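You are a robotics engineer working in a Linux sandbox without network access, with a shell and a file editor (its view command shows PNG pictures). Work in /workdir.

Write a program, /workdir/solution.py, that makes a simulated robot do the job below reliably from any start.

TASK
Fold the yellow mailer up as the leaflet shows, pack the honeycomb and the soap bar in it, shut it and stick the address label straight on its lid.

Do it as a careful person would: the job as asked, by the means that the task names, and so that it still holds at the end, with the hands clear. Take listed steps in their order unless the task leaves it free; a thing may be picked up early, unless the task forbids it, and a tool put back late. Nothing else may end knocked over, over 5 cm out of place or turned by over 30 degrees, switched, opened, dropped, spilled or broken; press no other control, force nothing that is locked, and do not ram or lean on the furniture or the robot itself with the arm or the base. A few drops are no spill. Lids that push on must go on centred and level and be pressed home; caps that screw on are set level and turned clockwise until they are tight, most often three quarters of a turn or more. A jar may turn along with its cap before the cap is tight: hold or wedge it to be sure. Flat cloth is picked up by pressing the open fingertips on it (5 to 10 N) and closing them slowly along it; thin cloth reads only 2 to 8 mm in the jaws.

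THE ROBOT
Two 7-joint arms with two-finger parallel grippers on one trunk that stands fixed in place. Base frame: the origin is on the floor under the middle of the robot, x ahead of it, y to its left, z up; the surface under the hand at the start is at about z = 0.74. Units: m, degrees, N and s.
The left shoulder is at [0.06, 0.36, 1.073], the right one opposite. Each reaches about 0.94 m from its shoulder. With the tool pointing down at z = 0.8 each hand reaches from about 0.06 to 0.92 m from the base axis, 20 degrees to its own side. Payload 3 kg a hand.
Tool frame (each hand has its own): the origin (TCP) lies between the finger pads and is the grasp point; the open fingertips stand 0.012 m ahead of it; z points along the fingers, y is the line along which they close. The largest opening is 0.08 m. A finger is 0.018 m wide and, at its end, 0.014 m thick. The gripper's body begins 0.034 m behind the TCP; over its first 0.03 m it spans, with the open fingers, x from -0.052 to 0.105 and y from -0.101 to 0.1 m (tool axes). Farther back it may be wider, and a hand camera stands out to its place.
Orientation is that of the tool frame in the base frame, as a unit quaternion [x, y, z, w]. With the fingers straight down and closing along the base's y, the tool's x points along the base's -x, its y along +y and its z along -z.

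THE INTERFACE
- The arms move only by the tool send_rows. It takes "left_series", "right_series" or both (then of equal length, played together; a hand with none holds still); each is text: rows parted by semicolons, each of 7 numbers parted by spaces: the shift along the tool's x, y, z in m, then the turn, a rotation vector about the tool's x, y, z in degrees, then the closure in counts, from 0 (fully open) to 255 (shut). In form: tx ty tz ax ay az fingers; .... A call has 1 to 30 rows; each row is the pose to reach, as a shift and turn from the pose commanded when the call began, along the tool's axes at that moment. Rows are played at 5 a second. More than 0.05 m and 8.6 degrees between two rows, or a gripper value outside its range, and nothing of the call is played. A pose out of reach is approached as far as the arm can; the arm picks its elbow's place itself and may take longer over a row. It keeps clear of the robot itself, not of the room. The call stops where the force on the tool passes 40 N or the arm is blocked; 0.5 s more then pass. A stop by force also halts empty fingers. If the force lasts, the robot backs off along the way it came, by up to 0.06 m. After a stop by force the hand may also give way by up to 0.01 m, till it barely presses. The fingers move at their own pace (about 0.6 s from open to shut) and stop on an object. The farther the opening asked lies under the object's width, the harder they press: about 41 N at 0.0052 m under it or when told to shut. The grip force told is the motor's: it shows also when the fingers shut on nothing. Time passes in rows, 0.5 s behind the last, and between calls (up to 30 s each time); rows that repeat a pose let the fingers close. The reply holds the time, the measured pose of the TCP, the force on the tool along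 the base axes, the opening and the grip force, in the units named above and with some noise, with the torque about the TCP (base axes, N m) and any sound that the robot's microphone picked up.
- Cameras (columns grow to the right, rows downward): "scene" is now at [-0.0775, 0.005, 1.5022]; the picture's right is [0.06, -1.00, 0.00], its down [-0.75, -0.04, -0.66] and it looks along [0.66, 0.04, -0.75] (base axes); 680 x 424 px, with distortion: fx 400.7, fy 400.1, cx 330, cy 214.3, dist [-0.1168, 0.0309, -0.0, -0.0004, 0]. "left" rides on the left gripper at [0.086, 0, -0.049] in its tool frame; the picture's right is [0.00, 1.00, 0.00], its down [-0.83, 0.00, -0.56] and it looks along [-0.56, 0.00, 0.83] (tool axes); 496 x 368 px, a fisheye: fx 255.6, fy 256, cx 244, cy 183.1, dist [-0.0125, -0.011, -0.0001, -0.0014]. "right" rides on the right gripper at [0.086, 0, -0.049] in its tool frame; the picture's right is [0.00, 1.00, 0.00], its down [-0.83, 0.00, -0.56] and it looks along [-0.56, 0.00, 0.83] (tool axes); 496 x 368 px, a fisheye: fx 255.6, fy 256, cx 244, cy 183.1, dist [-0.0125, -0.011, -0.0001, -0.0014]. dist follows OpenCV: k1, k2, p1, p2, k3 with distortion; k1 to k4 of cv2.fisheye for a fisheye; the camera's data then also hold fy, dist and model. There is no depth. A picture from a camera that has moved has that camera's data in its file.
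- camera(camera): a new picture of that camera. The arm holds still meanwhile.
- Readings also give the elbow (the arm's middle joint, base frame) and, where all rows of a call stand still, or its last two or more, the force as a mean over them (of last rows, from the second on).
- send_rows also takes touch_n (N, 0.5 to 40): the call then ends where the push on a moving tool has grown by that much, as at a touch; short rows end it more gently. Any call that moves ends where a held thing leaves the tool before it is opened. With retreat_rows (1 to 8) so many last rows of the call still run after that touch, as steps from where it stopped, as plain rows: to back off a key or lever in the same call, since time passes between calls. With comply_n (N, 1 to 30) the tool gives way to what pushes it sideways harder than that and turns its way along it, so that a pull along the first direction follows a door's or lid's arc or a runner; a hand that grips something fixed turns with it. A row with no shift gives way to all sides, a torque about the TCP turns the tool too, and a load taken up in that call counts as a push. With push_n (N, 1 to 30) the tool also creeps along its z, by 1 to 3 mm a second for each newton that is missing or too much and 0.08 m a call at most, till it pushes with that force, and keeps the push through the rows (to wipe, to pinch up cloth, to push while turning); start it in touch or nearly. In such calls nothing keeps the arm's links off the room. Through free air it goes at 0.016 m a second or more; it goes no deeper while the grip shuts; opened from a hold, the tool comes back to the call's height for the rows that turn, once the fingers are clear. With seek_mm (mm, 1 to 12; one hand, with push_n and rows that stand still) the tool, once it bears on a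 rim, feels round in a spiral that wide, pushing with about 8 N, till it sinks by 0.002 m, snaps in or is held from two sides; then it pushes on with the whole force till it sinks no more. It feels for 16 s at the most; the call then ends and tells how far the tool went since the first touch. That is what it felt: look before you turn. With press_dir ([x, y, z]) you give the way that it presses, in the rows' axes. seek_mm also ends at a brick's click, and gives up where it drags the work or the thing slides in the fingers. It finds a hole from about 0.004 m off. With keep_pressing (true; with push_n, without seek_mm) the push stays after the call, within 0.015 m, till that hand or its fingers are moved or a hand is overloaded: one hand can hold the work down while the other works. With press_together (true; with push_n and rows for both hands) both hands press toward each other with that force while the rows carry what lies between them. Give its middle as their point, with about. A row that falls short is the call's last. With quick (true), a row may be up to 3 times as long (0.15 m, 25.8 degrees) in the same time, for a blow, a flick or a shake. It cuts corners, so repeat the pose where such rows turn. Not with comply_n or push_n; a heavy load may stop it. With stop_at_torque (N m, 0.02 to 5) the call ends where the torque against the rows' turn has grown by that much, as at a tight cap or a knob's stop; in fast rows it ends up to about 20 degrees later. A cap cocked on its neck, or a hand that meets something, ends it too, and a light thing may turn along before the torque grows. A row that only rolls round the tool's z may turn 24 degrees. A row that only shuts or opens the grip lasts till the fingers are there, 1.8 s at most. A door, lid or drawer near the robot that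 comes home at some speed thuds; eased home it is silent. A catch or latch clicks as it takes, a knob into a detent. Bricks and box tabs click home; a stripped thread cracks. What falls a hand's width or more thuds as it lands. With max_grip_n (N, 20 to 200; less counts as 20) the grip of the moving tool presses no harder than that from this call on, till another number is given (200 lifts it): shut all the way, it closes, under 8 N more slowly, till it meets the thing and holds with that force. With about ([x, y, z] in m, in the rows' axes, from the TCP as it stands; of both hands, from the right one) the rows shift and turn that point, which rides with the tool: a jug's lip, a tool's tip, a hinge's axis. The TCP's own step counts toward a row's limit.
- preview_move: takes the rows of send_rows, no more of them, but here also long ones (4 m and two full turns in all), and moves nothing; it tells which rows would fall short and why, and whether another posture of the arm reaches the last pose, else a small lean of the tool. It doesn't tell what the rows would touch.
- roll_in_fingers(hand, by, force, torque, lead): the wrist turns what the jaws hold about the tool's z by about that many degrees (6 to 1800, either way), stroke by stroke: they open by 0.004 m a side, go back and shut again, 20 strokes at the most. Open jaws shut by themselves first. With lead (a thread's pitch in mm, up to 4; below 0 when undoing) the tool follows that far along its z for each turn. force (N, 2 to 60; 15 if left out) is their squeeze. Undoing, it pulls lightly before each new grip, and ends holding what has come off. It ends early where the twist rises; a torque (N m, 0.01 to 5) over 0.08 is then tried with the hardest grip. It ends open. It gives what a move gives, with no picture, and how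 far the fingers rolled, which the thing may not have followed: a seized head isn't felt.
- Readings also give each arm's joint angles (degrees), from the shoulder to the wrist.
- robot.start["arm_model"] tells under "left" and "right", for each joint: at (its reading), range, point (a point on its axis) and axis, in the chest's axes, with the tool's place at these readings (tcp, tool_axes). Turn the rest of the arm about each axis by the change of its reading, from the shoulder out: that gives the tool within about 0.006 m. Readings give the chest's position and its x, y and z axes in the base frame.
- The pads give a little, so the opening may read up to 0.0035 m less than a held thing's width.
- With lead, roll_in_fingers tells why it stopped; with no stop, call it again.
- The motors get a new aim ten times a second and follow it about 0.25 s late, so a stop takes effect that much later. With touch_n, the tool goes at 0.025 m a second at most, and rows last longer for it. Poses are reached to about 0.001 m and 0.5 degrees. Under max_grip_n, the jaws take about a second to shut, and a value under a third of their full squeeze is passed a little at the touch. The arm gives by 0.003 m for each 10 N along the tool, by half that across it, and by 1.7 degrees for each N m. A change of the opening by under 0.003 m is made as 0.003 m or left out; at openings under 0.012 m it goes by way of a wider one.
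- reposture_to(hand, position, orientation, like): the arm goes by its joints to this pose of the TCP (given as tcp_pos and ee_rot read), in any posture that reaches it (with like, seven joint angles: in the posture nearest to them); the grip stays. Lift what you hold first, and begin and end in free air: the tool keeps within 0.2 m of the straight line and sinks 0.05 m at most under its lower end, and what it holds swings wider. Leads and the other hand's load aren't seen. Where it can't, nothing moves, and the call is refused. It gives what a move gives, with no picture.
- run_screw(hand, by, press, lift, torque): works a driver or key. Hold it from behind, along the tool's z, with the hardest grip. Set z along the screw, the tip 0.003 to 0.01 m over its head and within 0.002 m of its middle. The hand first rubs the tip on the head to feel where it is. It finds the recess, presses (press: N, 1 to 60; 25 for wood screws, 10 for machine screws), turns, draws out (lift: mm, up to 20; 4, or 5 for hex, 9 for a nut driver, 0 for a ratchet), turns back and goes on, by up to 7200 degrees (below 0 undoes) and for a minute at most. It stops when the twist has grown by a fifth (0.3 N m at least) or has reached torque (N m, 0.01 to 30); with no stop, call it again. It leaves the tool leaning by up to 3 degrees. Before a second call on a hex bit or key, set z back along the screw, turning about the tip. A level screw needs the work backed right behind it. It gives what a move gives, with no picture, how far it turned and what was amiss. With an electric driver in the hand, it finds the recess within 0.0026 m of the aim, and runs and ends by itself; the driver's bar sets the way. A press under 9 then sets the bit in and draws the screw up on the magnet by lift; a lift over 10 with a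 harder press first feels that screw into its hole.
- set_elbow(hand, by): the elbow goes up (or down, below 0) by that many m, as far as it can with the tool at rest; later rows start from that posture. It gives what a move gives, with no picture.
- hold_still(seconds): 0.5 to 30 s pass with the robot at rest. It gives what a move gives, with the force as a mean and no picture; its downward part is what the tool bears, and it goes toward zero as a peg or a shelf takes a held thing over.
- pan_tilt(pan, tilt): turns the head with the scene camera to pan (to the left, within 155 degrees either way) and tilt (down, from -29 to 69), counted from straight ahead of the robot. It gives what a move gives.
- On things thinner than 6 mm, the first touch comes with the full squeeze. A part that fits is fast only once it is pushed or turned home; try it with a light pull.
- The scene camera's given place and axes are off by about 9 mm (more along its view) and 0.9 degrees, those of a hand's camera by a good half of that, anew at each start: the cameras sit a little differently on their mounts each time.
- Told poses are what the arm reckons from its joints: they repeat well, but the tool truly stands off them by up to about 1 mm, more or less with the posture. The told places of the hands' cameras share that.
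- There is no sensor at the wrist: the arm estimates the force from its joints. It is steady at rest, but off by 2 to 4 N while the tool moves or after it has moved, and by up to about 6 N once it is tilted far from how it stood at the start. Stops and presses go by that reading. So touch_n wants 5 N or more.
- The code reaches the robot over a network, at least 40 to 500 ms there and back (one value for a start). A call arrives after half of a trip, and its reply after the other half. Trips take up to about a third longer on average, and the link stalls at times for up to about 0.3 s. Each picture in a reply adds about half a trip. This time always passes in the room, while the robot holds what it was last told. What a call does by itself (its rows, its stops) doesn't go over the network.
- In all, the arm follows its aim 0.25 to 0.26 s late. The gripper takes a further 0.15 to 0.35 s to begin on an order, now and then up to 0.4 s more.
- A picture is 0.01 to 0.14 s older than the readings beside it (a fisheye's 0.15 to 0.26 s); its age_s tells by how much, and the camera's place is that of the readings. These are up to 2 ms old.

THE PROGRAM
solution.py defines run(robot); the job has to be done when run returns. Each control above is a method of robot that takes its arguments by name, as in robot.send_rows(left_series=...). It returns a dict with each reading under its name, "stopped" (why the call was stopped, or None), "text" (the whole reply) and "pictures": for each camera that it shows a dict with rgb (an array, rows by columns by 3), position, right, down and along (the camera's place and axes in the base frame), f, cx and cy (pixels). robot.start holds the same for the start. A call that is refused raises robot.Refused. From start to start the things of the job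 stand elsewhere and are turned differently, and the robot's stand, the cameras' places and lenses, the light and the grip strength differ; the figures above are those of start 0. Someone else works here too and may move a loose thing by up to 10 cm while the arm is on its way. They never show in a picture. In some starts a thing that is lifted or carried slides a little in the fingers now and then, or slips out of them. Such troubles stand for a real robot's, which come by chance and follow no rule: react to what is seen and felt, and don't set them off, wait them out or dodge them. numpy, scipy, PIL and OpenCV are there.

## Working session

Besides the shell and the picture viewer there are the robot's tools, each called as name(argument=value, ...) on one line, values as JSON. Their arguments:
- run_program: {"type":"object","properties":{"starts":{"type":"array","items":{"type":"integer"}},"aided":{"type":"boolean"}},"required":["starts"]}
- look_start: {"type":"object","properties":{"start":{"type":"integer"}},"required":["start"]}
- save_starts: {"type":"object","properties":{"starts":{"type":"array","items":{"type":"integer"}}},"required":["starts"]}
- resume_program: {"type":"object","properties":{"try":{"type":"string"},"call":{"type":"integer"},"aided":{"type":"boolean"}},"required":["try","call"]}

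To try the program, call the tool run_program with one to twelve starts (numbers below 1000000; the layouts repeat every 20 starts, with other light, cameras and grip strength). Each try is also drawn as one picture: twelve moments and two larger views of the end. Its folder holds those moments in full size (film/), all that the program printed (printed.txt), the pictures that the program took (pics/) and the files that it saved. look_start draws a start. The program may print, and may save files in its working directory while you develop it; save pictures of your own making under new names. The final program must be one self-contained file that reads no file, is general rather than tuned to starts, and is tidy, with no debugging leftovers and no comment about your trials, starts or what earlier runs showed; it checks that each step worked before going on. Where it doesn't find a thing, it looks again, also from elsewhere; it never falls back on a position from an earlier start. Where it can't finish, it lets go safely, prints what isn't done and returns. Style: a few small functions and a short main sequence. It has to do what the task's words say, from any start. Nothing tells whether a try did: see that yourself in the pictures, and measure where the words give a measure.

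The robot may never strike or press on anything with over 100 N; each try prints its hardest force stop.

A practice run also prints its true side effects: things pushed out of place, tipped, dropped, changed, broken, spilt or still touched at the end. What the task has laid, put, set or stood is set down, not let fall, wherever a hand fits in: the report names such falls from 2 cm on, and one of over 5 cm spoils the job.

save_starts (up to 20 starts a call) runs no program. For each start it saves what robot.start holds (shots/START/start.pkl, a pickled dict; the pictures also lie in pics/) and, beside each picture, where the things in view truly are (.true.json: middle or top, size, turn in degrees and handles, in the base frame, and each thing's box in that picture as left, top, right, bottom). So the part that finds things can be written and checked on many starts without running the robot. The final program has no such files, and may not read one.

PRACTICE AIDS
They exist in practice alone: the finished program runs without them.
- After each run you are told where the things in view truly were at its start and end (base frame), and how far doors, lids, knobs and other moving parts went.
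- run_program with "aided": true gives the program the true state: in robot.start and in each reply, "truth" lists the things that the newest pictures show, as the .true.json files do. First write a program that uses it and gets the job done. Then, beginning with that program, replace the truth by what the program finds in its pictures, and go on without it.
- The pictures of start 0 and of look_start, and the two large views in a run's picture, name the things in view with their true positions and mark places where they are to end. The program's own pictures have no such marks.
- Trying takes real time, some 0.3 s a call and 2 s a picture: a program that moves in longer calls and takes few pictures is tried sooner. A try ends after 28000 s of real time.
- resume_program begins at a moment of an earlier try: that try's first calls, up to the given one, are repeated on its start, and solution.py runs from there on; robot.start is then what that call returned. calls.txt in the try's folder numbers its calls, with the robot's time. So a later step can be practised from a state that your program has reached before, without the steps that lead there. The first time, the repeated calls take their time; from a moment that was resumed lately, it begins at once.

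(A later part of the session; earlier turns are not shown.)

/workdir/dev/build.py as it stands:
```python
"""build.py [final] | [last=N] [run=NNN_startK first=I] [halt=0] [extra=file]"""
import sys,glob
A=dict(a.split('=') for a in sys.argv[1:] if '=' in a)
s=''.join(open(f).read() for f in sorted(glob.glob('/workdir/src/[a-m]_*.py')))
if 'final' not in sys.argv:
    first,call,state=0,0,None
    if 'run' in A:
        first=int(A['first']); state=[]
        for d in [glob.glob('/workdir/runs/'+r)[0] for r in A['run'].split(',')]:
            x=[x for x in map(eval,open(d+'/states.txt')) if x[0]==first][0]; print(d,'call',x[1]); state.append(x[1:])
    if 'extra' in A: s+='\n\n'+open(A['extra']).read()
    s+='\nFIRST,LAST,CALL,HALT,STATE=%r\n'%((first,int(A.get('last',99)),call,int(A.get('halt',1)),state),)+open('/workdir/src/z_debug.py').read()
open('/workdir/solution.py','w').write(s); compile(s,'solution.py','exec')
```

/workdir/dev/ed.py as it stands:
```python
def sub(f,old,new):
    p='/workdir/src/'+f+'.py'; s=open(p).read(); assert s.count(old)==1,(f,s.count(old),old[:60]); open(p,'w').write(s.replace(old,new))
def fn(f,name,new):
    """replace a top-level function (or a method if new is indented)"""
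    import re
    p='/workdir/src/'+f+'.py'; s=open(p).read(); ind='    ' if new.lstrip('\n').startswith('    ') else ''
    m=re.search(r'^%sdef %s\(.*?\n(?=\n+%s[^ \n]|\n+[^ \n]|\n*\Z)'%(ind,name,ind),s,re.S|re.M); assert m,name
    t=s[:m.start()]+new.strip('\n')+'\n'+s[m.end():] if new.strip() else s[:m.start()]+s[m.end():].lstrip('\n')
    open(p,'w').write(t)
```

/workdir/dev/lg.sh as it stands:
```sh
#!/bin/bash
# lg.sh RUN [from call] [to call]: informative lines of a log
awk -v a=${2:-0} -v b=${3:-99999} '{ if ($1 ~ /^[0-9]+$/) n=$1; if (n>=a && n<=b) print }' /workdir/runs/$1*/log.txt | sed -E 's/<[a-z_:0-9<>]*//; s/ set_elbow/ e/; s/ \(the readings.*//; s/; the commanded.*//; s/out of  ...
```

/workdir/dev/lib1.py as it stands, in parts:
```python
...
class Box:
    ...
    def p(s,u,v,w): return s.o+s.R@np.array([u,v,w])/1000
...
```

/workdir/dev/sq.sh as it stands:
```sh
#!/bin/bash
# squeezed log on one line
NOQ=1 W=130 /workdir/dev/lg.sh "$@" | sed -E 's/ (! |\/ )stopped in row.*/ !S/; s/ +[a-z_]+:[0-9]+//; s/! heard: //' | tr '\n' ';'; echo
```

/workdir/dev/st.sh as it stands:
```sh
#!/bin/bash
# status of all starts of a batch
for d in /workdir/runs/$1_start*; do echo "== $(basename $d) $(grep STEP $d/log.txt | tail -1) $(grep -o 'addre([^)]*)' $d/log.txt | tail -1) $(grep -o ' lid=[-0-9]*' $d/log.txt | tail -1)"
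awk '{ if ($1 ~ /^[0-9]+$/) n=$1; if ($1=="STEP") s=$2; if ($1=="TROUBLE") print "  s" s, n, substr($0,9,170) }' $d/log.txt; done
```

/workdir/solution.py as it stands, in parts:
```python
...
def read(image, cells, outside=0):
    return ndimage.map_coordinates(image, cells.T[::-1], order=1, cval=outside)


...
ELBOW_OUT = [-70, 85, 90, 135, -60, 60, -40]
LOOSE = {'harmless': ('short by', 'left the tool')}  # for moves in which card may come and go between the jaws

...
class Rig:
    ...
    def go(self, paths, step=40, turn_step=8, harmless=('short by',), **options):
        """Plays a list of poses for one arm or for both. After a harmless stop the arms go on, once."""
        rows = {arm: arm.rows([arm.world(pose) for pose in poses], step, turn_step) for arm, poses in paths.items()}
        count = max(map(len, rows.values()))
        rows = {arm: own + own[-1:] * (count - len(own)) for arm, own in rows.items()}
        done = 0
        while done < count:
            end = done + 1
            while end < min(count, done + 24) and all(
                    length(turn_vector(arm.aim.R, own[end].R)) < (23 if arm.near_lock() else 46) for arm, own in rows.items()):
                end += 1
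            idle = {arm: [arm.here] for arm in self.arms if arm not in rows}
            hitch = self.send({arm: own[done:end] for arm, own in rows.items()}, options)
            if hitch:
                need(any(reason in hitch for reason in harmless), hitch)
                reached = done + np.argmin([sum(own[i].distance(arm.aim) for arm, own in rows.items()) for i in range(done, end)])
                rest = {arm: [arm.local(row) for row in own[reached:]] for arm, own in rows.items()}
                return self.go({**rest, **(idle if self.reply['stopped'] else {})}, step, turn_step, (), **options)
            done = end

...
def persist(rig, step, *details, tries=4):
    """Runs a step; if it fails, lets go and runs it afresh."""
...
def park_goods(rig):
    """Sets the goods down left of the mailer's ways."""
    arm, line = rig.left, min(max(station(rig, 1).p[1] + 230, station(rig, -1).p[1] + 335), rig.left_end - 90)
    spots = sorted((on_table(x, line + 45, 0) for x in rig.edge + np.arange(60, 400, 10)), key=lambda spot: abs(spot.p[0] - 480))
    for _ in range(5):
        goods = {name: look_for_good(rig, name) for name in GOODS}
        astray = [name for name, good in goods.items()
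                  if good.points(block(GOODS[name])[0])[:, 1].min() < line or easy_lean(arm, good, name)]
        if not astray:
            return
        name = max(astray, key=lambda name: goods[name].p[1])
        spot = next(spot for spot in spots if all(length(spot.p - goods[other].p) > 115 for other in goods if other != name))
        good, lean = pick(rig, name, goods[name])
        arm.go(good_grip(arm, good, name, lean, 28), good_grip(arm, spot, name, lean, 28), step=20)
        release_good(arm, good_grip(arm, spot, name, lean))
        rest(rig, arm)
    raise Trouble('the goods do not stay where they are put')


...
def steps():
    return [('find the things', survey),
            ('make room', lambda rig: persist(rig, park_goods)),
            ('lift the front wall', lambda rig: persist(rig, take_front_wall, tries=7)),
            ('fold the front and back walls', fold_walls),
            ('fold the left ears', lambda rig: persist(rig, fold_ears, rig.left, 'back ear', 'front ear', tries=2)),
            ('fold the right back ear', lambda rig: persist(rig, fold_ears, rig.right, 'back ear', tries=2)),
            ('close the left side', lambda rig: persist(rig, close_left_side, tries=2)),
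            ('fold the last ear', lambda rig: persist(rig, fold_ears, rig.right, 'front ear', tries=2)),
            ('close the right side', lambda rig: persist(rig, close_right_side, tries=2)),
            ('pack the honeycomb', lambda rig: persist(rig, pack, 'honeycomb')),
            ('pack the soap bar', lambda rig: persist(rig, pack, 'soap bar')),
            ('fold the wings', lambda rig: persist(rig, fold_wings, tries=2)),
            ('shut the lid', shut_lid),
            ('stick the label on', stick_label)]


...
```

run_program(starts=[246,209,211,203,204,215,216,217,218], aided=true)

```text
start 246: the program ran to its end; ended at 1121 s after 695 calls; force stops 1, the hardest at 49 N; side effects: none; picture: runs/107_start246/film.png
truly, at the start (base frame, m): yellow mailer middle [0.392, 0.085, 0.741], turned -111.0 degrees; honeycomb middle [0.376, 0.402, 0.75], turned -145.0 degrees; yellow mailer inside top [0.396, 0.084, 0.743], turned -111.0 degrees; soap bar middle [0.63, 0.426, 0.749], turned -106.0 degrees; address label middle [0.326, -0.258, 0.815], turned -63.0 degrees; yellow mailer right lid wing middle [0.529, -0.075, 0.741], turned to 0.0 degrees (shut 90.0, open 0.0); yellow mailer right back ear middle [0.437, -0.053, 0.741], turned to 0.0 degrees (shut 90.0, open 0.0); yellow mailer lid middle [0.564, 0.019, 0.741], turned to -0.0 degrees (shut 90.0, open 0.0); yellow mailer back wall middle [0.479, 0.051, 0.741], turned to -0.0 degrees (shut 90.0, open 0.0); yellow mailer tuck flap middle [0.646, -0.013, 0.741], turned to -0.0 degrees (shut 90.0, open 0.0); yellow mailer right outer wall middle [0.349, -0.027, 0.741], turned to 0.0 degrees (shut 90.0, open 0.0); yellow mailer right wall top middle [0.336, -0.059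, 0.741], turned to 0.0 degrees (shut 90.0, open 0.0); yellow mailer left lid wing middle [0.601, 0.112, 0.741], turned to 0.0 degrees (shut 90.0, open 0.0); yellow mailer right inner wall middle [0.324, -0.091, 0.741], turned to 0.0 degrees (shut 90.0, open 0.0); label feeder middle [0.355, -0.243, 0.777], turned -63.0 degrees; yellow mailer left back ear middle [0.518, 0.157, 0.741], turned to 0.0 degrees (shut 90.0, open 0.0)
truly, at the end (base frame, m): yellow mailer middle [0.519, 0.251, 0.741], turned -90.0 degrees; honeycomb middle [0.361, 0.512, 0.75], turned 0.0 degrees; yellow mailer inside top [0.523, 0.251, 0.743], turned -90.0 degrees; soap bar middle [0.478, 0.51, 0.749], turned 0.0 degrees; address label middle [0.326, -0.258, 0.815], turned -63.0 degrees; yellow mailer left lid wing middle [0.581, 0.352, 0.865], turned to 0.1 degrees (shut 90.0, open 0.0); yellow mailer tuck flap middle [0.58, 0.251, 0.952], turned to 1.0 degrees (shut 90.0, open 0.0); yellow mailer left wall top middle [0.519, 0.337, 0.805], turned to 88.5 degrees (shut 90.0, open 0.0); yellow mailer left outer wall middle [0.519, 0.34, 0.773], turned to 89.6 degrees (shut 90.0, open 0.0); yellow mailer left inner wall middle [0.519, 0.333, 0.774], turned to 90.8 degrees (shut 90.0, open 0.0); yellow mailer lid middle [0.58, 0.251, 0.864], turned to 0.3 degrees (shut 90.0, open 0.0); yellow mailer front wall middle [0.457, 0.251, 0.773], turned to 89.6 degrees (shut 90.0, open 0.0); label feeder middle [0.355, -0.243, 0.777], turned -63.0 degrees; yellow mailer back wall middle [0.58, 0.251, 0.773], turned to 89.7 degrees (shut 90.0, open 0.0)
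truly, parts that move: yellow mailer right lid wing turns from 90 (shut) to 0 (open) degrees: 0 at the start, 0 to 0.1 on the way, 0.1 at the end; yellow mailer right back ear turns from 90 (shut) to 0 (open) degrees: 0 at the start, -0.1 to 156.9 on the way, 88.4 at the end; yellow mailer lid turns from 90 (shut) to 0 (open) degrees: -0 at the start, -3.4 to 0.5 on the way, 0.3 at the end; yellow mailer back wall turns from 90 (shut) to 0 (open) degrees: -0 at the start, -0 to 135.9 on the way, 89.7 at the end; yellow mailer tuck flap turns from 90 (shut) to 0 (open) degrees: -0 at the start, -0 to 1.2 on the way, 1 at the end; yellow mailer right outer wall turns from 90 (shut) to 0 (open) degrees: 0 at the start, -0.6 to 90.4 on the way, 48.9 at the end; yellow mailer right wall top turns from 90 (shut) to 0 (open) degrees: 0 at the start, 0 to 98.7 on the way, 57 at the end; yellow mailer left lid wing turns from 90 (shut) to 0 (open) degrees: 0 at the start, 0 to 0.1 on the way, 0.1 at the end
step 8 call 682 stopped in row 3 (right hand): the force on the tool passed its limit at 49 N (the readings are from after the stop); the commanded pose is now the measured one
Stopped: stopped in row 3 (right hand): the force on the tool passed its limit at 49 N (the readings are from after the stop); the commanded pose is now the measured one. Not done: close the right side, pack the honeycomb, pack the soap bar, fold the wings, shut the lid, stick the label on, end

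start 209: the program ran to its end; ended at 1323 s after 923 calls; force stops 0; side effects: none; picture: runs/107_start209/film.png
truly, at the start (base frame, m): yellow mailer middle [0.506, 0.064, 0.741], turned -55.0 degrees; honeycomb middle [0.423, 0.468, 0.75], turned 50.0 degrees; yellow mailer inside top [0.509, 0.067, 0.743], turned -55.0 degrees; soap bar middle [0.63, 0.487, 0.749], turned 77.0 degrees; address label middle [0.436, -0.268, 0.815], turned -119.0 degrees; yellow mailer left lid wing middle [0.599, 0.254, 0.741], turned to 0.0 degrees (shut 90.0, open 0.0); yellow mailer left back ear middle [0.516, 0.209, 0.741], turned to 0.0 degrees (shut 90.0, open 0.0); yellow mailer right inner wall middle [0.616, -0.09, 0.741], turned to 0.0 degrees (shut 90.0, open 0.0); yellow mailer right wall top middle [0.596, -0.062, 0.741], turned to 0.0 degrees (shut 90.0, open 0.0); yellow mailer tuck flap middle [0.728, 0.222, 0.741], turned to -0.0 degrees (shut 90.0, open 0.0); yellow mailer lid middle [0.656, 0.171, 0.741], turned to -0.0 degrees (shut 90.0, open 0.0); yellow mailer right outer wall middle [0.575, -0.033, 0.741], turned to 0.0 degrees (shut 90.0, open 0.0); yellow mailer left inner wall middle [0.396, 0.219, 0.741], turned to 0.0 degrees (shut 90.0, open 0.0); yellow mailer left wall top middle [0.416, 0.191, 0.741], turned to 0.0 degrees (shut 90.0, open 0.0); yellow mailer right back ear middle [0.646, 0.026, 0.741], turned to 0.0 degrees (shut 90.0, open 0.0); yellow mailer left outer wall middle [0.436, 0.162, 0.741], turned to 0.0 degrees (shut 90.0, open 0.0)
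truly, at the end (base frame, m): address label middle [0.561, 0.056, 0.804], turned -91.0 degrees; label feeder middle [0.465, -0.284, 0.777], turned -119.0 degrees
truly, parts that move: yellow mailer left lid wing turns from 90 (shut) to 0 (open) degrees: 0 at the start, 0 to 160.7 on the way, 94.4 at the end; yellow mailer left back ear turns from 90 (shut) to 0 (open) degrees: 0 at the start, 0 to 156.9 on the way, 89.5 at the end; yellow mailer right inner wall turns from 90 (shut) to 0 (open) degrees: 0 at the start, 0 to 109.8 on the way, 89.9 at the end; yellow mailer right wall top turns from 90 (shut) to 0 (open) degrees: 0 at the start, 0 to 98.8 on the way, 89.4 at the end; yellow mailer tuck flap turns from 90 (shut) to 0 (open) degrees: -0 at the start, -0.9 to 118.9 on the way, 88.9 at the end; yellow mailer lid turns from 90 (shut) to 0 (open) degrees: -0 at the start, -35.4 to 91.4 on the way, 91.4 at the end; yellow mailer right outer wall turns from 90 (shut) to 0 (open) degrees: 0 at the start, -0.1 to 90.4 on the way, 89.6 at the end; yellow mailer left inner wall turns from 90 (shut) to 0 (open) degrees: 0 at the start, -0.1 to 114.2 on the way, 91 at the end

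start 211: the program ran to its end; ended at 1488 s after 952 calls; force stops 0; side effects: none; picture: runs/107_start211/film.png
truly, at the start (base frame, m): yellow mailer middle [0.507, 0.092, 0.741], turned -42.0 degrees; honeycomb middle [0.316, 0.401, 0.75], turned 178.0 degrees; yellow mailer inside top [0.51, 0.095, 0.743], turned -42.0 degrees; soap bar middle [0.449, 0.346, 0.749], turned -120.0 degrees; address label middle [0.332, -0.375, 0.815], turned -108.0 degrees; yellow mailer right front ear middle [0.529, -0.051, 0.741], turned to -0.0 degrees (shut 90.0, open 0.0); yellow mailer right wall top middle [0.622, -0.011, 0.741], turned to 0.0 degrees (shut 90.0, open 0.0); yellow mailer right inner wall middle [0.647, -0.034, 0.741], turned to 0.0 degrees (shut 90.0, open 0.0); yellow mailer left lid wing middle [0.557, 0.297, 0.741], turned to 0.0 degrees (shut 90.0, open 0.0); yellow mailer right outer wall middle [0.596, 0.012, 0.741], turned to 0.0 degrees (shut 90.0, open 0.0); yellow mailer front wall middle [0.445, 0.024, 0.741], turned to 0.0 degrees (shut 90.0, open 0.0); yellow mailer left back ear middle [0.485, 0.236, 0.741], turned to 0.0 degrees (shut 90.0, open 0.0); yellow mailer right back ear middle [0.652, 0.085, 0.741], turned to 0.0 degrees (shut 90.0, open 0.0); leaflet middle [0.838, 0.002, 0.873], turned -93.0 degrees; yellow mailer left inner wall middle [0.366, 0.219, 0.741], turned to 0.0 degrees (shut 90.0, open 0.0); yellow mailer tuck flap middle [0.689, 0.294, 0.741], turned to -0.0 degrees (shut 90.0, open 0.0)
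truly, at the end (base frame, m): address label middle [0.525, -0.019, 0.804], turned -91.0 degrees; label feeder middle [0.363, -0.385, 0.777], turned -108.0 degrees
truly, parts that move: yellow mailer right front ear turns from 90 (shut) to 0 (open) degrees: -0 at the start, -3.5 to 158.8 on the way, 89.5 at the end; yellow mailer right wall top turns from 90 (shut) to 0 (open) degrees: 0 at the start, 0 to 98.2 on the way, 90.3 at the end; yellow mailer right inner wall turns from 90 (shut) to 0 (open) degrees: 0 at the start, 0 to 103 on the way, 89 at the end; yellow mailer left lid wing turns from 90 (shut) to 0 (open) degrees: 0 at the start, -0.3 to 160.4 on the way, 94.2 at the end; yellow mailer right outer wall turns from 90 (shut) to 0 (open) degrees: 0 at the start, -0.1 to 90.4 on the way, 89.6 at the end; yellow mailer front wall turns from 90 (shut) to 0 (open) degrees: 0 at the start, -20.8 to 111.7 on the way, 89.4 at the end; yellow mailer left back ear turns from 90 (shut) to 0 (open) degrees: 0 at the start, 0 to 157 on the way, 89.6 at the end; yellow mailer right back ear turns from 90 (shut) to 0 (open) degrees: 0 at the start, -0.1 to 155.7 on the way, 89.5 at the end

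start 203: the program ran to its end; ended at 1769 s after 1011 calls; force stops 0; side effects: none; picture: runs/107_start203/film.png
truly, at the start (base frame, m): yellow mailer middle [0.463, 0.006, 0.741], turned 155.0 degrees; honeycomb middle [0.333, 0.35, 0.75], turned -176.0 degrees; yellow mailer inside top [0.461, 0.002, 0.743], turned 155.0 degrees; soap bar middle [0.503, 0.334, 0.749], turned 92.0 degrees; address label middle [0.457, -0.348, 0.815], turned -68.0 degrees; yellow mailer left inner wall middle [0.635, -0.073, 0.741], turned to 0.0 degrees (shut 90.0, open 0.0); yellow mailer left wall top middle [0.604, -0.059, 0.741], turned to 0.0 degrees (shut 90.0, open 0.0); yellow mailer left outer wall middle [0.572, -0.044, 0.741], turned to 0.0 degrees (shut 90.0, open 0.0); yellow mailer left back ear middle [0.527, -0.124, 0.741], turned to 0.0 degrees (shut 90.0, open 0.0); yellow mailer left front ear middle [0.604, 0.042, 0.741], turned to -0.0 degrees (shut 90.0, open 0.0); yellow mailer right front ear middle [0.4, 0.136, 0.741], turned to -0.0 degrees (shut 90.0, open 0.0); yellow mailer left lid wing middle [0.476, -0.205, 0.741], turned to 0.0 degrees (shut 90.0, open 0.0); yellow mailer front wall middle [0.502, 0.09, 0.741], turned to 0.0 degrees (shut 90.0, open 0.0); yellow mailer back wall middle [0.424, -0.079, 0.741], turned to -0.0 degrees (shut 90.0, open 0.0); label feeder middle [0.488, -0.335, 0.777], turned -68.0 degrees; leaflet middle [0.833, 0.088, 0.873], turned -89.0 degrees
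truly, at the end (base frame, m): address label middle [0.528, -0.003, 0.804], turned -91.0 degrees; label feeder middle [0.488, -0.335, 0.777], turned -68.0 degrees
truly, parts that move: yellow mailer left inner wall turns from 90 (shut) to 0 (open) degrees: 0 at the start, 0 to 111.8 on the way, 91.5 at the end; yellow mailer left wall top turns from 90 (shut) to 0 (open) degrees: 0 at the start, 0 to 89.3 on the way, 87.9 at the end; yellow mailer left outer wall turns from 90 (shut) to 0 (open) degrees: 0 at the start, 0 to 90.4 on the way, 89.6 at the end; yellow mailer left back ear turns from 90 (shut) to 0 (open) degrees: 0 at the start, 0 to 155.9 on the way, 89.5 at the end; yellow mailer left front ear turns from 90 (shut) to 0 (open) degrees: -0 at the start, -0 to 152.5 on the way, 89.6 at the end; yellow mailer right front ear turns from 90 (shut) to 0 (open) degrees: -0 at the start, -3.9 to 147.3 on the way, 89.5 at the end; yellow mailer left lid wing turns from 90 (shut) to 0 (open) degrees: 0 at the start, 0 to 158.5 on the way, 94 at the end; yellow mailer front wall turns from 90 (shut) to 0 (open) degrees: 0 at the start, -20.6 to 110.9 on the way, 89.4 at the end

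start 204: the program ran to its end; ended at 1315 s after 904 calls; force stops 0; side effects: none; picture: runs/107_start204/film.png
truly, at the start (base frame, m): yellow mailer middle [0.387, 0.111, 0.741], turned -99.0 degrees; honeycomb middle [0.476, 0.368, 0.75], turned 85.0 degrees; yellow mailer inside top [0.391, 0.11, 0.743], turned -99.0 degrees; soap bar middle [0.551, 0.244, 0.749], turned -99.0 degrees; address label middle [0.507, -0.296, 0.815], turned -73.0 degrees; yellow mailer right back ear middle [0.46, -0.015, 0.741], turned to 0.0 degrees (shut 90.0, open 0.0); yellow mailer right lid wing middle [0.554, -0.018, 0.741], turned to 0.0 degrees (shut 90.0, open 0.0); yellow mailer right wall top middle [0.362, -0.042, 0.741], turned to 0.0 degrees (shut 90.0, open 0.0); yellow mailer right outer wall middle [0.368, -0.008, 0.741], turned to 0.0 degrees (shut 90.0, open 0.0); yellow mailer right inner wall middle [0.357, -0.076, 0.742], turned to 0.0 degrees (shut 90.0, open 0.0); yellow mailer back wall middle [0.479, 0.096, 0.741], turned to 0.0 degrees (shut 90.0, open 0.0); yellow mailer lid middle [0.569, 0.081, 0.741], turned to 0.0 degrees (shut 90.0, open 0.0); label feeder middle [0.538, -0.286, 0.777], turned -73.0 degrees; yellow mailer tuck flap middle [0.656, 0.067, 0.741], turned to -0.0 degrees (shut 90.0, open 0.0); yellow mailer right front ear middle [0.279, 0.014, 0.741], turned to 0.0 degrees (shut 90.0, open 0.0); yellow mailer left inner wall middle [0.418, 0.297, 0.741], turned to 0.0 degrees (shut 90.0, open 0.0)
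truly, at the end (base frame, m): address label middle [0.573, 0.042, 0.804], turned -91.0 degrees; label feeder middle [0.538, -0.286, 0.777], turned -73.0 degrees
truly, parts that move: yellow mailer right back ear turns from 90 (shut) to 0 (open) degrees: 0 at the start, -0.1 to 156.8 on the way, 89.5 at the end; yellow mailer right lid wing turns from 90 (shut) to 0 (open) degrees: 0 at the start, 0 to 160.6 on the way, 94.1 at the end; yellow mailer right wall top turns from 90 (shut) to 0 (open) degrees: 0 at the start, 0 to 98.8 on the way, 89.6 at the end; yellow mailer right outer wall turns from 90 (shut) to 0 (open) degrees: 0 at the start, -0.1 to 90.4 on the way, 89.6 at the end; yellow mailer right inner wall turns from 90 (shut) to 0 (open) degrees: 0 at the start, 0 to 101.6 on the way, 89.7 at the end; yellow mailer back wall turns from 90 (shut) to 0 (open) degrees: 0 at the start, 0 to 135.1 on the way, 90.7 at the end; yellow mailer lid turns from 90 (shut) to 0 (open) degrees: 0 at the start, -37.8 to 91.5 on the way, 91.5 at the end; yellow mailer tuck flap turns from 90 (shut) to 0 (open) degrees: -0 at the start, -2.2 to 119.7 on the way, 88.8 at the end

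start 215: the program ran to its end; ended at 825 s after 537 calls; force stops 0; side effects: none; picture: runs/107_start215/film.png
truly, at the start (base frame, m): yellow mailer middle [0.547, 0.021, 0.741], turned 46.0 degrees; honeycomb middle [0.574, 0.313, 0.75], turned 70.0 degrees; yellow mailer inside top [0.544, 0.024, 0.743], turned 46.0 degrees; soap bar middle [0.447, 0.342, 0.749], turned 77.0 degrees; address label middle [0.531, -0.333, 0.815], turned -59.0 degrees; yellow mailer right lid wing middle [0.485, 0.223, 0.741], turned to 0.0 degrees (shut 90.0, open 0.0); yellow mailer lid middle [0.415, 0.15, 0.741], turned to -0.0 degrees (shut 90.0, open 0.0); yellow mailer right back ear middle [0.56, 0.166, 0.741], turned to 0.0 degrees (shut 90.0, open 0.0); yellow mailer tuck flap middle [0.353, 0.212, 0.741], turned to -0.0 degrees (shut 90.0, open 0.0); yellow mailer back wall middle [0.481, 0.086, 0.741], turned to -0.0 degrees (shut 90.0, open 0.0); yellow mailer right outer wall middle [0.631, 0.107, 0.741], turned to 0.0 degrees (shut 90.0, open 0.0); yellow mailer left lid wing middle [0.344, 0.079, 0.741], turned to 0.0 degrees (shut 90.0, open 0.0); label feeder middle [0.56, -0.316, 0.777], turned -59.0 degrees; yellow mailer right wall top middle [0.655, 0.132, 0.741], turned to 0.0 degrees (shut 90.0, open 0.0); yellow mailer right inner wall middle [0.679, 0.156, 0.741], turned to 0.0 degrees (shut 90.0, open 0.0); yellow mailer left front ear middle [0.534, -0.123, 0.741], turned to -0.0 degrees (shut 90.0, open 0.0)
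truly, at the end (base frame, m): yellow mailer middle [0.547, 0.021, 0.741], turned 46.0 degrees; honeycomb middle [0.364, 0.442, 0.75], turned 180.0 degrees; yellow mailer inside top [0.544, 0.024, 0.743], turned 46.0 degrees; soap bar middle [0.484, 0.443, 0.749], turned 180.0 degrees; address label middle [0.531, -0.333, 0.815], turned -59.0 degrees; label feeder middle [0.56, -0.316, 0.777], turned -59.0 degrees
truly, parts that move: yellow mailer right lid wing turns from 90 (shut) to 0 (open) degrees: 0 at the start, 0 to 0 on the way, 0 at the end; yellow mailer lid turns from 90 (shut) to 0 (open) degrees: -0 at the start, -0 to -0 on the way, -0 at the end; yellow mailer right back ear turns from 90 (shut) to 0 (open) degrees: 0 at the start, 0 to 0 on the way, 0 at the end; yellow mailer tuck flap turns from 90 (shut) to 0 (open) degrees: -0 at the start, -0 to -0 on the way, -0 at the end; yellow mailer back wall turns from 90 (shut) to 0 (open) degrees: -0 at the start, -0 to -0 on the way, -0 at the end; yellow mailer right outer wall turns from 90 (shut) to 0 (open) degrees: 0 at the start, 0 to 0 on the way, 0 at the end; yellow mailer left lid wing turns from 90 (shut) to 0 (open) degrees: 0 at the start, 0 to 0 on the way, 0 at the end; yellow mailer right wall top turns from 90 (shut) to 0 (open) degrees: 0 at the start, 0 to 0 on the way, 0 at the end
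step 1 call 527 the goods do not stay where they are put
Stopped: the goods do not stay where they are put. Not done: make room, lift the front wall, fold the front and back walls, fold the left ears, fold the right back ear, close the left side, fold the last ear, close the right side, pack the honeycomb, pack the soap bar, fold the wings, shut the lid, stick the label on, end

start 216: the program ran to its end; ended at 1901 s after 1086 calls; force stops 1, the hardest at 40 N; side effects: none; picture: runs/107_start216/film.png
truly, at the start (base frame, m): yellow mailer middle [0.399, -0.082, 0.741], turned -111.0 degrees; honeycomb middle [0.327, 0.207, 0.75], turned -165.0 degrees; yellow mailer inside top [0.403, -0.083, 0.743], turned -111.0 degrees; soap bar middle [0.456, 0.338, 0.749], turned 55.0 degrees; address label middle [0.454, -0.393, 0.815], turned -84.0 degrees; yellow mailer right lid wing middle [0.537, -0.242, 0.741], turned to 0.0 degrees (shut 90.0, open 0.0); yellow mailer right back ear middle [0.445, -0.22, 0.741], turned to 0.0 degrees (shut 90.0, open 0.0); yellow mailer lid middle [0.572, -0.148, 0.741], turned to -0.0 degrees (shut 90.0, open 0.0); label feeder middle [0.487, -0.389, 0.777], turned -84.0 degrees; yellow mailer back wall middle [0.486, -0.115, 0.741], turned to -0.0 degrees (shut 90.0, open 0.0); yellow mailer left inner wall middle [0.467, 0.095, 0.741], turned to 0.0 degrees (shut 90.0, open 0.0); yellow mailer tuck flap middle [0.654, -0.179, 0.741], turned to -0.0 degrees (shut 90.0, open 0.0); yellow mailer right outer wall middle [0.356, -0.194, 0.741], turned to 0.0 degrees (shut 90.0, open 0.0); yellow mailer right wall top middle [0.344, -0.226, 0.741], turned to 0.0 degrees (shut 90.0, open 0.0);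 yellow mailer left wall top middle [0.455, 0.063, 0.741], turned to 0.0 degrees (shut 90.0, open 0.0); yellow mailer right inner wall middle [0.332, -0.258, 0.741], turned to 0.0 degrees (shut 90.0, open 0.0)
truly, at the end (base frame, m): address label middle [0.525, -0.015, 0.804], turned -90.0 degrees; label feeder middle [0.487, -0.389, 0.777], turned -84.0 degrees
truly, parts that move: yellow mailer right lid wing turns from 90 (shut) to 0 (open) degrees: 0 at the start, -0.1 to 163 on the way, 94.9 at the end; yellow mailer right back ear turns from 90 (shut) to 0 (open) degrees: 0 at the start, 0 to 157.2 on the way, 89.5 at the end; yellow mailer lid turns from 90 (shut) to 0 (open) degrees: -0 at the start, -36.2 to 91.5 on the way, 91.5 at the end; yellow mailer back wall turns from 90 (shut) to 0 (open) degrees: -0 at the start, -0 to 135.9 on the way, 90.7 at the end; yellow mailer left inner wall turns from 90 (shut) to 0 (open) degrees: 0 at the start, 0 to 112.2 on the way, 90.3 at the end; yellow mailer tuck flap turns from 90 (shut) to 0 (open) degrees: -0 at the start, -1.6 to 119.2 on the way, 88.1 at the end; yellow mailer right outer wall turns from 90 (shut) to 0 (open) degrees: 0 at the start, -0.7 to 90.4 on the way, 89.6 at the end; yellow mailer right wall top turns from 90 (shut) to 0 (open) degrees: 0 at the start, 0 to 98.3 on the way, 90.1 at the end

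start 217: the program ran to its end; ended at 1520 s after 1022 calls; force stops 0; side effects: none; picture: runs/107_start217/film.png
truly, at the start (base frame, m): yellow mailer middle [0.504, -0.029, 0.741], turned 38.0 degrees; honeycomb middle [0.569, 0.301, 0.75], turned -143.0 degrees; yellow mailer inside top [0.501, -0.026, 0.743], turned 38.0 degrees; soap bar middle [0.764, 0.279, 0.749], turned 89.0 degrees; address label middle [0.499, -0.347, 0.815], turned -58.0 degrees; yellow mailer front wall middle [0.561, -0.102, 0.741], turned to 0.0 degrees (shut 90.0, open 0.0); yellow mailer left front ear middle [0.472, -0.171, 0.741], turned to -0.0 degrees (shut 90.0, open 0.0); label feeder middle [0.527, -0.329, 0.777], turned -58.0 degrees; yellow mailer right front ear middle [0.649, -0.032, 0.741], turned to -0.0 degrees (shut 90.0, open 0.0); yellow mailer left outer wall middle [0.409, -0.103, 0.741], turned to -0.0 degrees (shut 90.0, open 0.0); yellow mailer left wall top middle [0.382, -0.124, 0.741], turned to 0.0 degrees (shut 90.0, open 0.0); yellow mailer right outer wall middle [0.598, 0.045, 0.741], turned to -0.0 degrees (shut 90.0, open 0.0); yellow mailer left inner wall middle [0.355, -0.145, 0.741], turned to -0.0 degrees (shut 90.0, open 0.0); yellow mailer right lid wing middle [0.469, 0.179, 0.741], turned to 0.0 degrees (shut 90.0, open 0.0); yellow mailer back wall middle [0.447, 0.044, 0.741], turned to -0.0 degrees (shut 90.0, open 0.0); yellow mailer right wall top middle [0.626, 0.066, 0.741], turned to 0.0 degrees (shut 90.0, open 0.0)
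truly, at the end (base frame, m): address label middle [0.57, 0.01, 0.804], turned -90.0 degrees; label feeder middle [0.527, -0.329, 0.777], turned -58.0 degrees
truly, parts that move: yellow mailer front wall turns from 90 (shut) to 0 (open) degrees: 0 at the start, -20.5 to 111.1 on the way, 89.4 at the end; yellow mailer left front ear turns from 90 (shut) to 0 (open) degrees: -0 at the start, -0 to 147.3 on the way, 89.5 at the end; yellow mailer right front ear turns from 90 (shut) to 0 (open) degrees: -0 at the start, -3.5 to 158.2 on the way, 89.5 at the end; yellow mailer left outer wall turns from 90 (shut) to 0 (open) degrees: -0 at the start, -0.1 to 90.4 on the way, 89.6 at the end; yellow mailer left wall top turns from 90 (shut) to 0 (open) degrees: 0 at the start, 0 to 90 on the way, 89.1 at the end; yellow mailer right outer wall turns from 90 (shut) to 0 (open) degrees: -0 at the start, -0.2 to 90.5 on the way, 89.6 at the end; yellow mailer left inner wall turns from 90 (shut) to 0 (open) degrees: -0 at the start, -0 to 111.8 on the way, 90.3 at the end; yellow mailer right lid wing turns from 90 (shut) to 0 (open) degrees: 0 at the start, 0 to 159.6 on the way, 94.4 at the end

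start 218: the program ran to its end; ended at 1606 s after 923 calls; force stops 0; side effects: none; picture: runs/107_start218/film.png
truly, at the start (base frame, m): yellow mailer middle [0.451, 0.048, 0.741], turned -178.0 degrees; honeycomb middle [0.433, 0.369, 0.75], turned -77.0 degrees; yellow mailer inside top [0.452, 0.044, 0.743], turned -178.0 degrees; soap bar middle [0.575, 0.395, 0.749], turned -177.0 degrees; address label middle [0.498, -0.378, 0.815], turned -100.0 degrees; yellow mailer lid middle [0.457, -0.137, 0.741], turned to -0.0 degrees (shut 90.0, open 0.0); yellow mailer left lid wing middle [0.557, -0.135, 0.741], turned to 0.0 degrees (shut 90.0, open 0.0); yellow mailer tuck flap middle [0.459, -0.224, 0.741], turned to -0.0 degrees (shut 90.0, open 0.0); yellow mailer back wall middle [0.454, -0.045, 0.741], turned to -0.0 degrees (shut 90.0, open 0.0); yellow mailer left back ear middle [0.566, -0.041, 0.741], turned to 0.0 degrees (shut 90.0, open 0.0); yellow mailer right lid wing middle [0.356, -0.141, 0.741], turned to 0.0 degrees (shut 90.0, open 0.0); yellow mailer right back ear middle [0.342, -0.047, 0.741], turned to 0.0 degrees (shut 90.0, open 0.0); label feeder middle [0.531, -0.383, 0.777], turned -100.0 degrees; yellow mailer left outer wall middle [0.571, 0.051, 0.741], turned to 0.0 degrees (shut 90.0, open 0.0); yellow mailer left wall top middle [0.606, 0.052, 0.741], turned to 0.0 degrees (shut 90.0, open 0.0); yellow mailer left inner wall middle [0.641, 0.053, 0.741], turned to 0.0 degrees (shut 90.0, open 0.0)
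truly, at the end (base frame, m): address label middle [0.562, -0.019, 0.804], turned -91.0 degrees; label feeder middle [0.531, -0.383, 0.777], turned -100.0 degrees
truly, parts that move: yellow mailer lid turns from 90 (shut) to 0 (open) degrees: -0 at the start, -38.2 to 91.5 on the way, 91.5 at the end; yellow mailer left lid wing turns from 90 (shut) to 0 (open) degrees: 0 at the start, 0 to 159.5 on the way, 94.5 at the end; yellow mailer tuck flap turns from 90 (shut) to 0 (open) degrees: -0 at the start, -1 to 120 on the way, 89.2 at the end; yellow mailer back wall turns from 90 (shut) to 0 (open) degrees: -0 at the start, -0 to 134.6 on the way, 90.7 at the end; yellow mailer left back ear turns from 90 (shut) to 0 (open) degrees: 0 at the start, 0 to 155.8 on the way, 89.6 at the end; yellow mailer right lid wing turns from 90 (shut) to 0 (open) degrees: 0 at the start, 0 to 158 on the way, 93.1 at the end; yellow mailer right back ear turns from 90 (shut) to 0 (open) degrees: 0 at the start, -0.1 to 156.9 on the way, 89.6 at the end; yellow mailer left outer wall turns from 90 (shut) to 0 (open) degrees: 0 at the start, 0 to 90.4 on the way, 89.6 at the end
```

```bash
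cd /workdir && dev/st.sh 107
```

```text
== 107_start203 STEP 14 1011 t1768 real3583 addre(17,4,64,-0,2)  lid=90
  s1 89 the soap bar is not where it was look_closely:773
== 107_start204 STEP 14 904 t1315 real2819 addre(17,1,64,1,2)  lid=91
== 107_start209 STEP 14 923 t1323 real2864 addre(18,1,65,0,2)  lid=91
== 107_start211 STEP 14 952 t1488 real3100 addre(18,1,64,-0,2)  lid=90
  s1 90 stopped in row 8 (left hand): the held thing left the tool; the commanded pose is now the measured one park_goods:803
== 107_start215 STEP 1 54 t79 real71  
== 107_start216 STEP 14 1086 t1900 real3666 addre(14,1,64,1,2)  lid=91
  s1 68 stopped in row 5 (left hand): the held thing left the tool; the commanded pose is now the measured one park_goods:803
  s1 92 stopped in row 7 (left hand): the held thing left the tool; the commanded pose is now the measured one park_goods:803
  s1 113 the soap bar is not where it was look_closely:773
  s6 441 stopped in row 8 (right hand): the force on the tool passed its limit at 40 N (the readings are from after the stop); the commanded pose is now the measured one prop_wall
  s9 779 stopped in row 4 (left hand): the held thing left the tool; the commanded pose is now the measured one pack:1189
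== 107_start217 STEP 14 1022 t1520 real3187 addre(17,1,64,0,2)  lid=91
  s10 750 stopped in row 12 (left hand): the held thing left the tool; the commanded pose is now the measured one pack:1189
== 107_start218 STEP 14 923 t1605 real3438 addre(18,4,65,0,2)  lid=91
== 107_start246 STEP 8 552 t876 real1682   lid=-0
  s1 68 stopped in row 5 (left hand): the held thing left the tool; the commanded pose is now the measured one park_goods:803
  s1 130 left hand out of reach, approached as far as the arm can: row 1 (row 1: joint 6, 7 at its end (1 is at the shoulder); short by 0.006 m and 1.0 degrees) rest:597
  s8 600 stopped in row 3 (right hand): the held thing left the tool; the commanded pose is now the measured one roll_in:1088
  s8 682 stopped in row 3 (right hand): the force on the tool passed its limit at 49 N (the readings are from after the stop); the commanded pose is now the measured one roll_in:1
```

```bash
cd /workdir && grep -E "table|good " runs/107_start215/log.txt | head -22 | cut -c1-90; echo; dev/sq.sh 107_start246 588 603; echo; dev/sq.sh 107_start216 428 443; grep -h "table " runs/10[47]_*/log.txt | tr '\n' ';'
```

```text
49 wait measure_table:658 box(-0,1,1,1,0)
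50 camera measure_table:658
51 wait measure_table:660
52 camera measure_table:660
  table 273 692 -233
  good honeycomb ('575,311,-109', 'err 1.1,-2.1 1.4') 0.88
  good soap bar ('449,341,-103', 'err 2.4,-1.2 0.4') 0.88
  good soap bar ('449,343,-103', 'err 1.6,0.5 -0.4') 0.93
  good soap bar ('449,344,-103', 'err 2.0,2.0 -0.3') 0.92
  good honeycomb ('575,311,-109', 'err 1.1,-2.0 1.4') 0.88
  good soap bar ('486,442,-0', 'err 2.2,-1.4 -0.2') 0.91
  good honeycomb ('576,314,-110', 'err 1.7,0.9 -0.4') 0.93
  good honeycomb ('577,315,-110', 'err 2.8,2.3 -0.4') 0.92
  good honeycomb ('365,442,-0', 'err 2.6,-0.8 -0.2') 0.93
  good soap bar ('487,442,-0', 'err 2.7,-1.3 -0.1') 0.91
  good honeycomb ('361,444,-0', 'err -0.7,0.7 -0.1') 0.97
  good honeycomb ('360,444,-0', 'err -2.5,1.0 -0.3') 0.91
  good honeycomb ('366,443,-1', 'err 2.2,-0.4 -0.8') 0.94
  good soap bar ('487,442,-0', 'err 2.6,-1.4 -0.3') 0.91
  good honeycomb ('363,444,-0', 'err -1.4,0.9 -0.0') 0.92
  good honeycomb ('362,444,-0', 'err -2.5,1.4 -0.2') 0.89
  good honeycomb ('366,440,-0', 'err 2.5,-0.7 -0.1') 0.9

592 Ro=90 Rt=42 Ri=13;594 ro=54.0 Rt=75 Ri=11;596 ro=45.6 Ro=88 Rt=99 Ri=18;598 ro=31.2 Ri=50;599 ro=18.5 Rt=90 Ri=74 tab(64.8,5.7,89.0) !S;600 Rt=87 Ri=78 tab(66.1,5.7,89.0) !S;TROUBLE stopped in row 3 (right hand): the held thing left the tool;601 lo=18.0 ro=20.6 tab(64.3,6.4,88.9);

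  sight 1 522.7,0.4,-89.8 err 0.7,-0.6 0.2 66,-7 share 0.80;435 lo=2.8;436 ro=76.5 F=83;438 F=90;440 llag(2,2,-1) rlag(1,-0,1) F=88 rbe=88 box(-5,8,2,4,0);441 B=91 box(-6,10,2,4,0) !S;TROUBLE stopped in row 8 (right hand): the force on the tool passed its limit at 40 N;442 llag(-1,-2,-0) lo=18.0 rlag(-0,1,-1) F=70 B=78 box(-6,17,2,3,0);443 F=65 box(-9,20,2,1,0);
  table 222 695 -176;  table 374 542 -359;  table 322 749 -191;  table 323 691 -192;  table 221 646 -303;  table 323 644 -200;  table 373 598 -228;  table 220 749 -164;  table 223 649 -256;  table 272 638 -209;  table 322 749 -192;  table 221 646 -303;  table 273 692 -233;  table 223 595 -322;  table 373 643 -244;  table 273 646 -308;  table 220 749 -163;
```

View /workdir/runs/107_start215/film/11_825s.png

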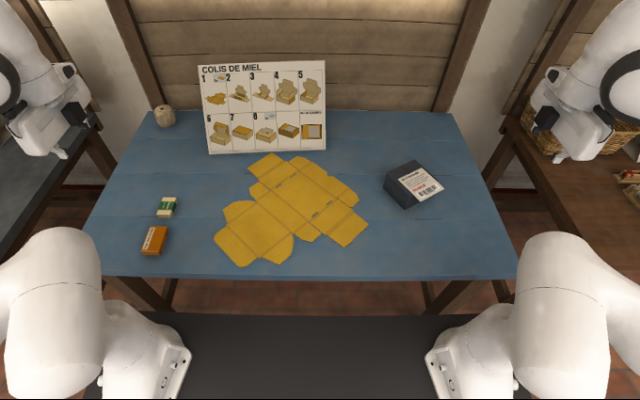

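```bash
cd /workdir && for d in runs/107_start2{03,04,09,11,16,17,18,46} runs/104_start{108,205,210,212}; do echo -n "$(basename $d | cut -c10-): "; grep "prop_walls" $d/log.txt | grep -vE "camera|wait|set_elbow|TROUB" | sed -E 's/ +prop_walls:[0-9]+//; s/ ! stopped.*/ !S/; s/ [lr]o=[0-9.]+//g' | tail -n +2| tr '\n' ';'; echo; done; grep -E "^(439|440|441) " runs/107_start216/log.txt runs/107_start216/q.txt | cut -d: -f2- | cut -c1-150; grep -E "^ *44[01]\b" runs/107_start216/calls.txt | cut -c1-400
```

```text
203: 442 F=90;444 llag(-1,1,2) rlag(-2,-1,4) F=88 B=81 rbe=88 box(-4,7,2,3,0);445 llag(-1,-1,1) rlag(-0,3,3) B=92 box(-1,1,2,1,0);447 F=92 rfe=-4;
204: 364 F=90;366 llag(1,2,1) rlag(-1,-0,4) B=77 box(-4,6,2,3,0);367 llag(1,0,-0) rlag(1,4,2) B=92 rbe=87 box(-3,2,2,1,0);369 F=92 rfe=-5 rbe=91;
209: 355 F=90;357 rlag(-3,-3,4) F=88 B=79 rbe=88 box(-3,4,1,3,0);358 rlag(-0,0,4) B=92 rbe=86 box(-1,-1,1,0,0);360 rfe=-3 rbe=89;
211: 409 rlag(-0,-2,-0) F=90;411 rlag(-1,-3,3) B=77 box(-3,5,2,2,0);412 rlag(1,1,2) B=92 rbe=86 box(-2,1,2,1,0);414 rfe=-4 rbe=89;
216: 438 F=90;440 llag(2,2,-1) rlag(1,-0,1) F=88 rbe=88 box(-5,8,2,4,0);441 B=91 box(-6,10,2,4,0) !S;497 F=83;499 F=90 B=74;501 rlag(-1,-0,3) B=87 rbe=80 box(-2,4,2,2,0);502 rlag(1,5,2) B=92 box(-2,1,2,2,0);503 F=92 rfe=-6 rbe=84;
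217: 419 rlag(-0,-2,-0) F=90;422 llag(1,1,-1) rlag(-1,-4,3) B=72 box(-2,3,2,2,0);423 rlag(0,-0,2) B=92 rbe=88 box(-2,1,2,1,0);424 F=92 B=89 rfe=-4 rbe=90 box(-1,-1,2,1,0);
218: 383 F=90;385 rlag(-2,-3,4) F=88 B=83 rbe=89 box(-3,5,2,3,0);386 rlag(-0,1,3) B=92 box(-1,0,2,1,0);387 llag(1,-0,-1) rlag(-1,-1,3) F=91 rfe=-3;
246: 411 F=90;414 llag(0,2,-0) rlag(-1,-2,4) B=79 rbe=89 box(-2,6,2,2,0);415 llag(1,-0,-0) rlag(2,3,2) B=92 rbe=86 box(-1,2,2,1,0);417 F=92 rfe=-4 rbe=89;
108: 415 F=90;417 rlag(-1,-3,4) B=72 box(-2,3,2,1,0);418 rlag(0,2,3) B=92 rbe=86 box(-2,1,2,1,0);420 rlag(0,0,2) F=92 rfe=-3 rbe=89;
205: 383 F=90;385 rlag(-2,-4,5) B=73 box(-2,2,2,2,0);386 rlag(-1,-1,3) B=92 rbe=88 box(-1,-1,2,1,0);387 F=92 B=90;
210: 385 F=90;387 llag(0,2,0) rlag(-1,-1,4) B=72 rbe=91 box(-2,5,2,2,0);388 rlag(1,1,3) B=92 rbe=88 box(-1,2,2,1,0);389 F=92 B=90 rfe=-4 rbe=92 box(-1,-0,2,0,0);
212: 403 F=90;406 llag(0,-0,-0) rlag(-2,-4,4) B=74 box(-1,2,1,2,0);407 rlag(-0,0,3) B=92 rbe=87 box(-1,0,1,1,0);408 B=90 rfe=-4 rbe=89 box(-1,-2,1,1,0);
439 set_elbow prop_walls:1058
440  prop_walls:1059 llag(2,2,-1) rlag(1,-0,1) F=88 rbe=88 box(-5,8,2,4,0)
441  prop_walls:1060 B=91 box(-6,10,2,4,0) ! stopped in row 8 (right hand): the force on the tool passed its limit at 40 N (the readings are from afte
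439 set_e prop_walls:1058 -54,88,70,134,-98,50,-11 e1058 -51,92,85,127,-87,79,-14 e1054
440 send_ prop_walls:1059 -54,88,70,134,-99,49,-9 e1059 -48,85,76,126,-86,68,-15 e1080
441 send_ prop_walls:1060 -54,87,70,134,-100,49,-7 e1060 -48,81,73,128,-87,62,-13 e1100
440 740.4 s send_rows
441 742.9 s send_rows
```

```bash
cd /workdir && python3 - <<'E'
exec(open('dev/ed.py').read())
sub('c_rig',"LOOSE = {'harmless': ('short by', 'left the tool')}","LOOSE = {'harmless': ('short by', 'left the tool') * 3}")
sub('c_rig',"After a harmless stop the arms go on, once.","After a harmless stop they go on, once for each reason listed.")
sub('c_rig',"step, turn_step, (), **options)","step, turn_step, harmless[1:], **options)")
sub('e_room',"abs(spot.p[0] - 480)","abs(spot.p[0] - 535)")
sub('m_main',"persist(rig, close_left_side, tries=2)","persist(rig, close_left_side, tries=3)")
E
python3 dev/build.py halt=0 && grep -c "harmless\[1:\]" solution.py; for d in runs/107_start*; do echo -n "$(basename $d): cycles "; grep -E "press_home" $d/log.txt | grep -cE "[lr]o=2[12]\.[0-9]"; done | tr '\n' ' '; echo; grep -E "free_good|honey\(|soap \(" runs/107_start216/log.txt runs/107_start217/log.txt | awk -F: '{split($2,a," "); if (a[1]>700) print}' | cut -c15-130
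```

```text
1
107_start203: cycles 2 107_start204: cycles 2 107_start209: cycles 2 107_start211: cycles 2 107_start215: cycles 0 107_start216: cycles 2 107_start217: cycles 2 107_start218: cycles 2 107_start246: cycles 1 
216/log.txt:825  pack:1189 llag(-0,-0,2) honey(-230,-18,41,-90,0)
216/log.txt:828  pack:1191 honey(-25,7,96,-90,0)
216/log.txt:829  pack:1192 honey(-25,7,50,-90,0)
216/log.txt:830  pack:1199 honey(-25,7,27,-90,0)
216/log.txt:831  release_good:785 honey(-25,7,23,-90,0)
216/log.txt:832  release_good:786 lo=62.7 box(-2,-1,1,0,0) honey(-24,7,13,-90,0)
216/log.txt:870  pack:1189 soap (-317,-25,39,-135,0)
216/log.txt:871  pack:1189 soap (-229,-21,41,-91,1)
216/log.txt:874  pack:1191 llag(-1,-3,-0) soap (30,3,96,-91,1)
216/log.txt:875  pack:1192 soap (30,3,50,-91,1)
216/log.txt:876  pack:1199 soap (30,3,30,-91,1)
216/log.txt:877  release_good:785 soap (29,3,26,-91,1)
216/log.txt:878  release_good:786 lo=52.6 box(1,-1,1,0,0) soap (27,3,12,-91,0)
216/log.txt:935  fold_flap:961 lq(-49,49,61,133,-72,6,2) lw=83 honey(-24,7,13,-90,0)
216/log.txt:939  fold_flap:961 lw=155 honey(-25,7,14,-90,0)
216/log.txt:940 set_elbow fold_flap:961 soap (27,4,12,-91,0)
216/log.txt:960  bend_tuck:1242 rlag(-0,-1,4) B=87 tuck=47 honey(-25,7,14,-90,0)
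216/log.txt:963  bend_tuck:1242 rlag(0,-0,2) B=90 lid=-18 tuck=70 honey(-24,7,14,-90,0)
217/log.txt:701  pack:1189 honey(-229,-16,40,89,0)
217/log.txt:704  pack:1191 llag(-1,-2,1) honey(-24,5,95,89,0)
217/log.txt:705  pack:1192 honey(-24,6,50,89,0)
217/log.txt:706  pack:1199 honey(-25,6,26,89,0)
217/log.txt:707  release_good:785 honey(-25,6,22,89,0)
217/log.txt:708  release_good:786 lo=62.6 honey(-25,6,13,89,0)
217/log.txt:749  pick:779 lo=44.6 soap (-397,62,9,-93,0)
217/log.txt:750  pack:1189 lo=40.9 soap (-242,-15,9,-98,0) ! stopped in row 12 (left hand): the held thing left the 
217/log.txt:802  pack:1189 soap (-230,-16,41,-91,0)
217/log.txt:805  pack:1191 soap (29,6,96,-91,0)
217/log.txt:806  pack:1192 soap (29,6,51,-91,0)
217/log.txt:807  pack:1199 soap (29,6,30,-91,0)
217/log.txt:808  release_good:785 soap (29,6,27,-91,0)
217/log.txt:809  release_good:786 lo=52.6 soap (29,6,12,-91,0)
217/log.txt:876 wait fold_flap:962 box(-0,5,2,-0,0) honey(-24,6,14,90,0) soap (29,7,12,-90,0)
217/log.txt:881  fold_flap:963 honey(-25,7,14,90,0) soap (29,8,12,-90,0)
217/log.txt:895  bend_tuck:1242 tuck=44 box(0,11,1,1,0) honey(-25,6,13,89,0) soap (29,6,12,-91,0)
217/log.txt:909  shut_lid:1256 ro=59.0 box(1,7,1,-2,0) honey(-24,6,13,90,0) soap (29,7,12,-90,0)
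217/log.txt:910  shut_lid:1256 llag(0,-1,2) ro=51.1 lid=44 tuck=81 soap (29,7,12,-90,0)
217/log.txt:914  shut_lid:1256 lid=68 tuck=106 box(3,7,1,-2,0) soap (29,7,12,-90,0)
217/log.txt:915  shut_lid:1256 ro=44.5 tuck=103 soap (29,7,12,-90,0)
217/log.txt:917  shut_lid:1256 ro=70.4 lid=79 tuck=99 box(4,5,1,-2,0) honey(-24,6,13,89,0)
```

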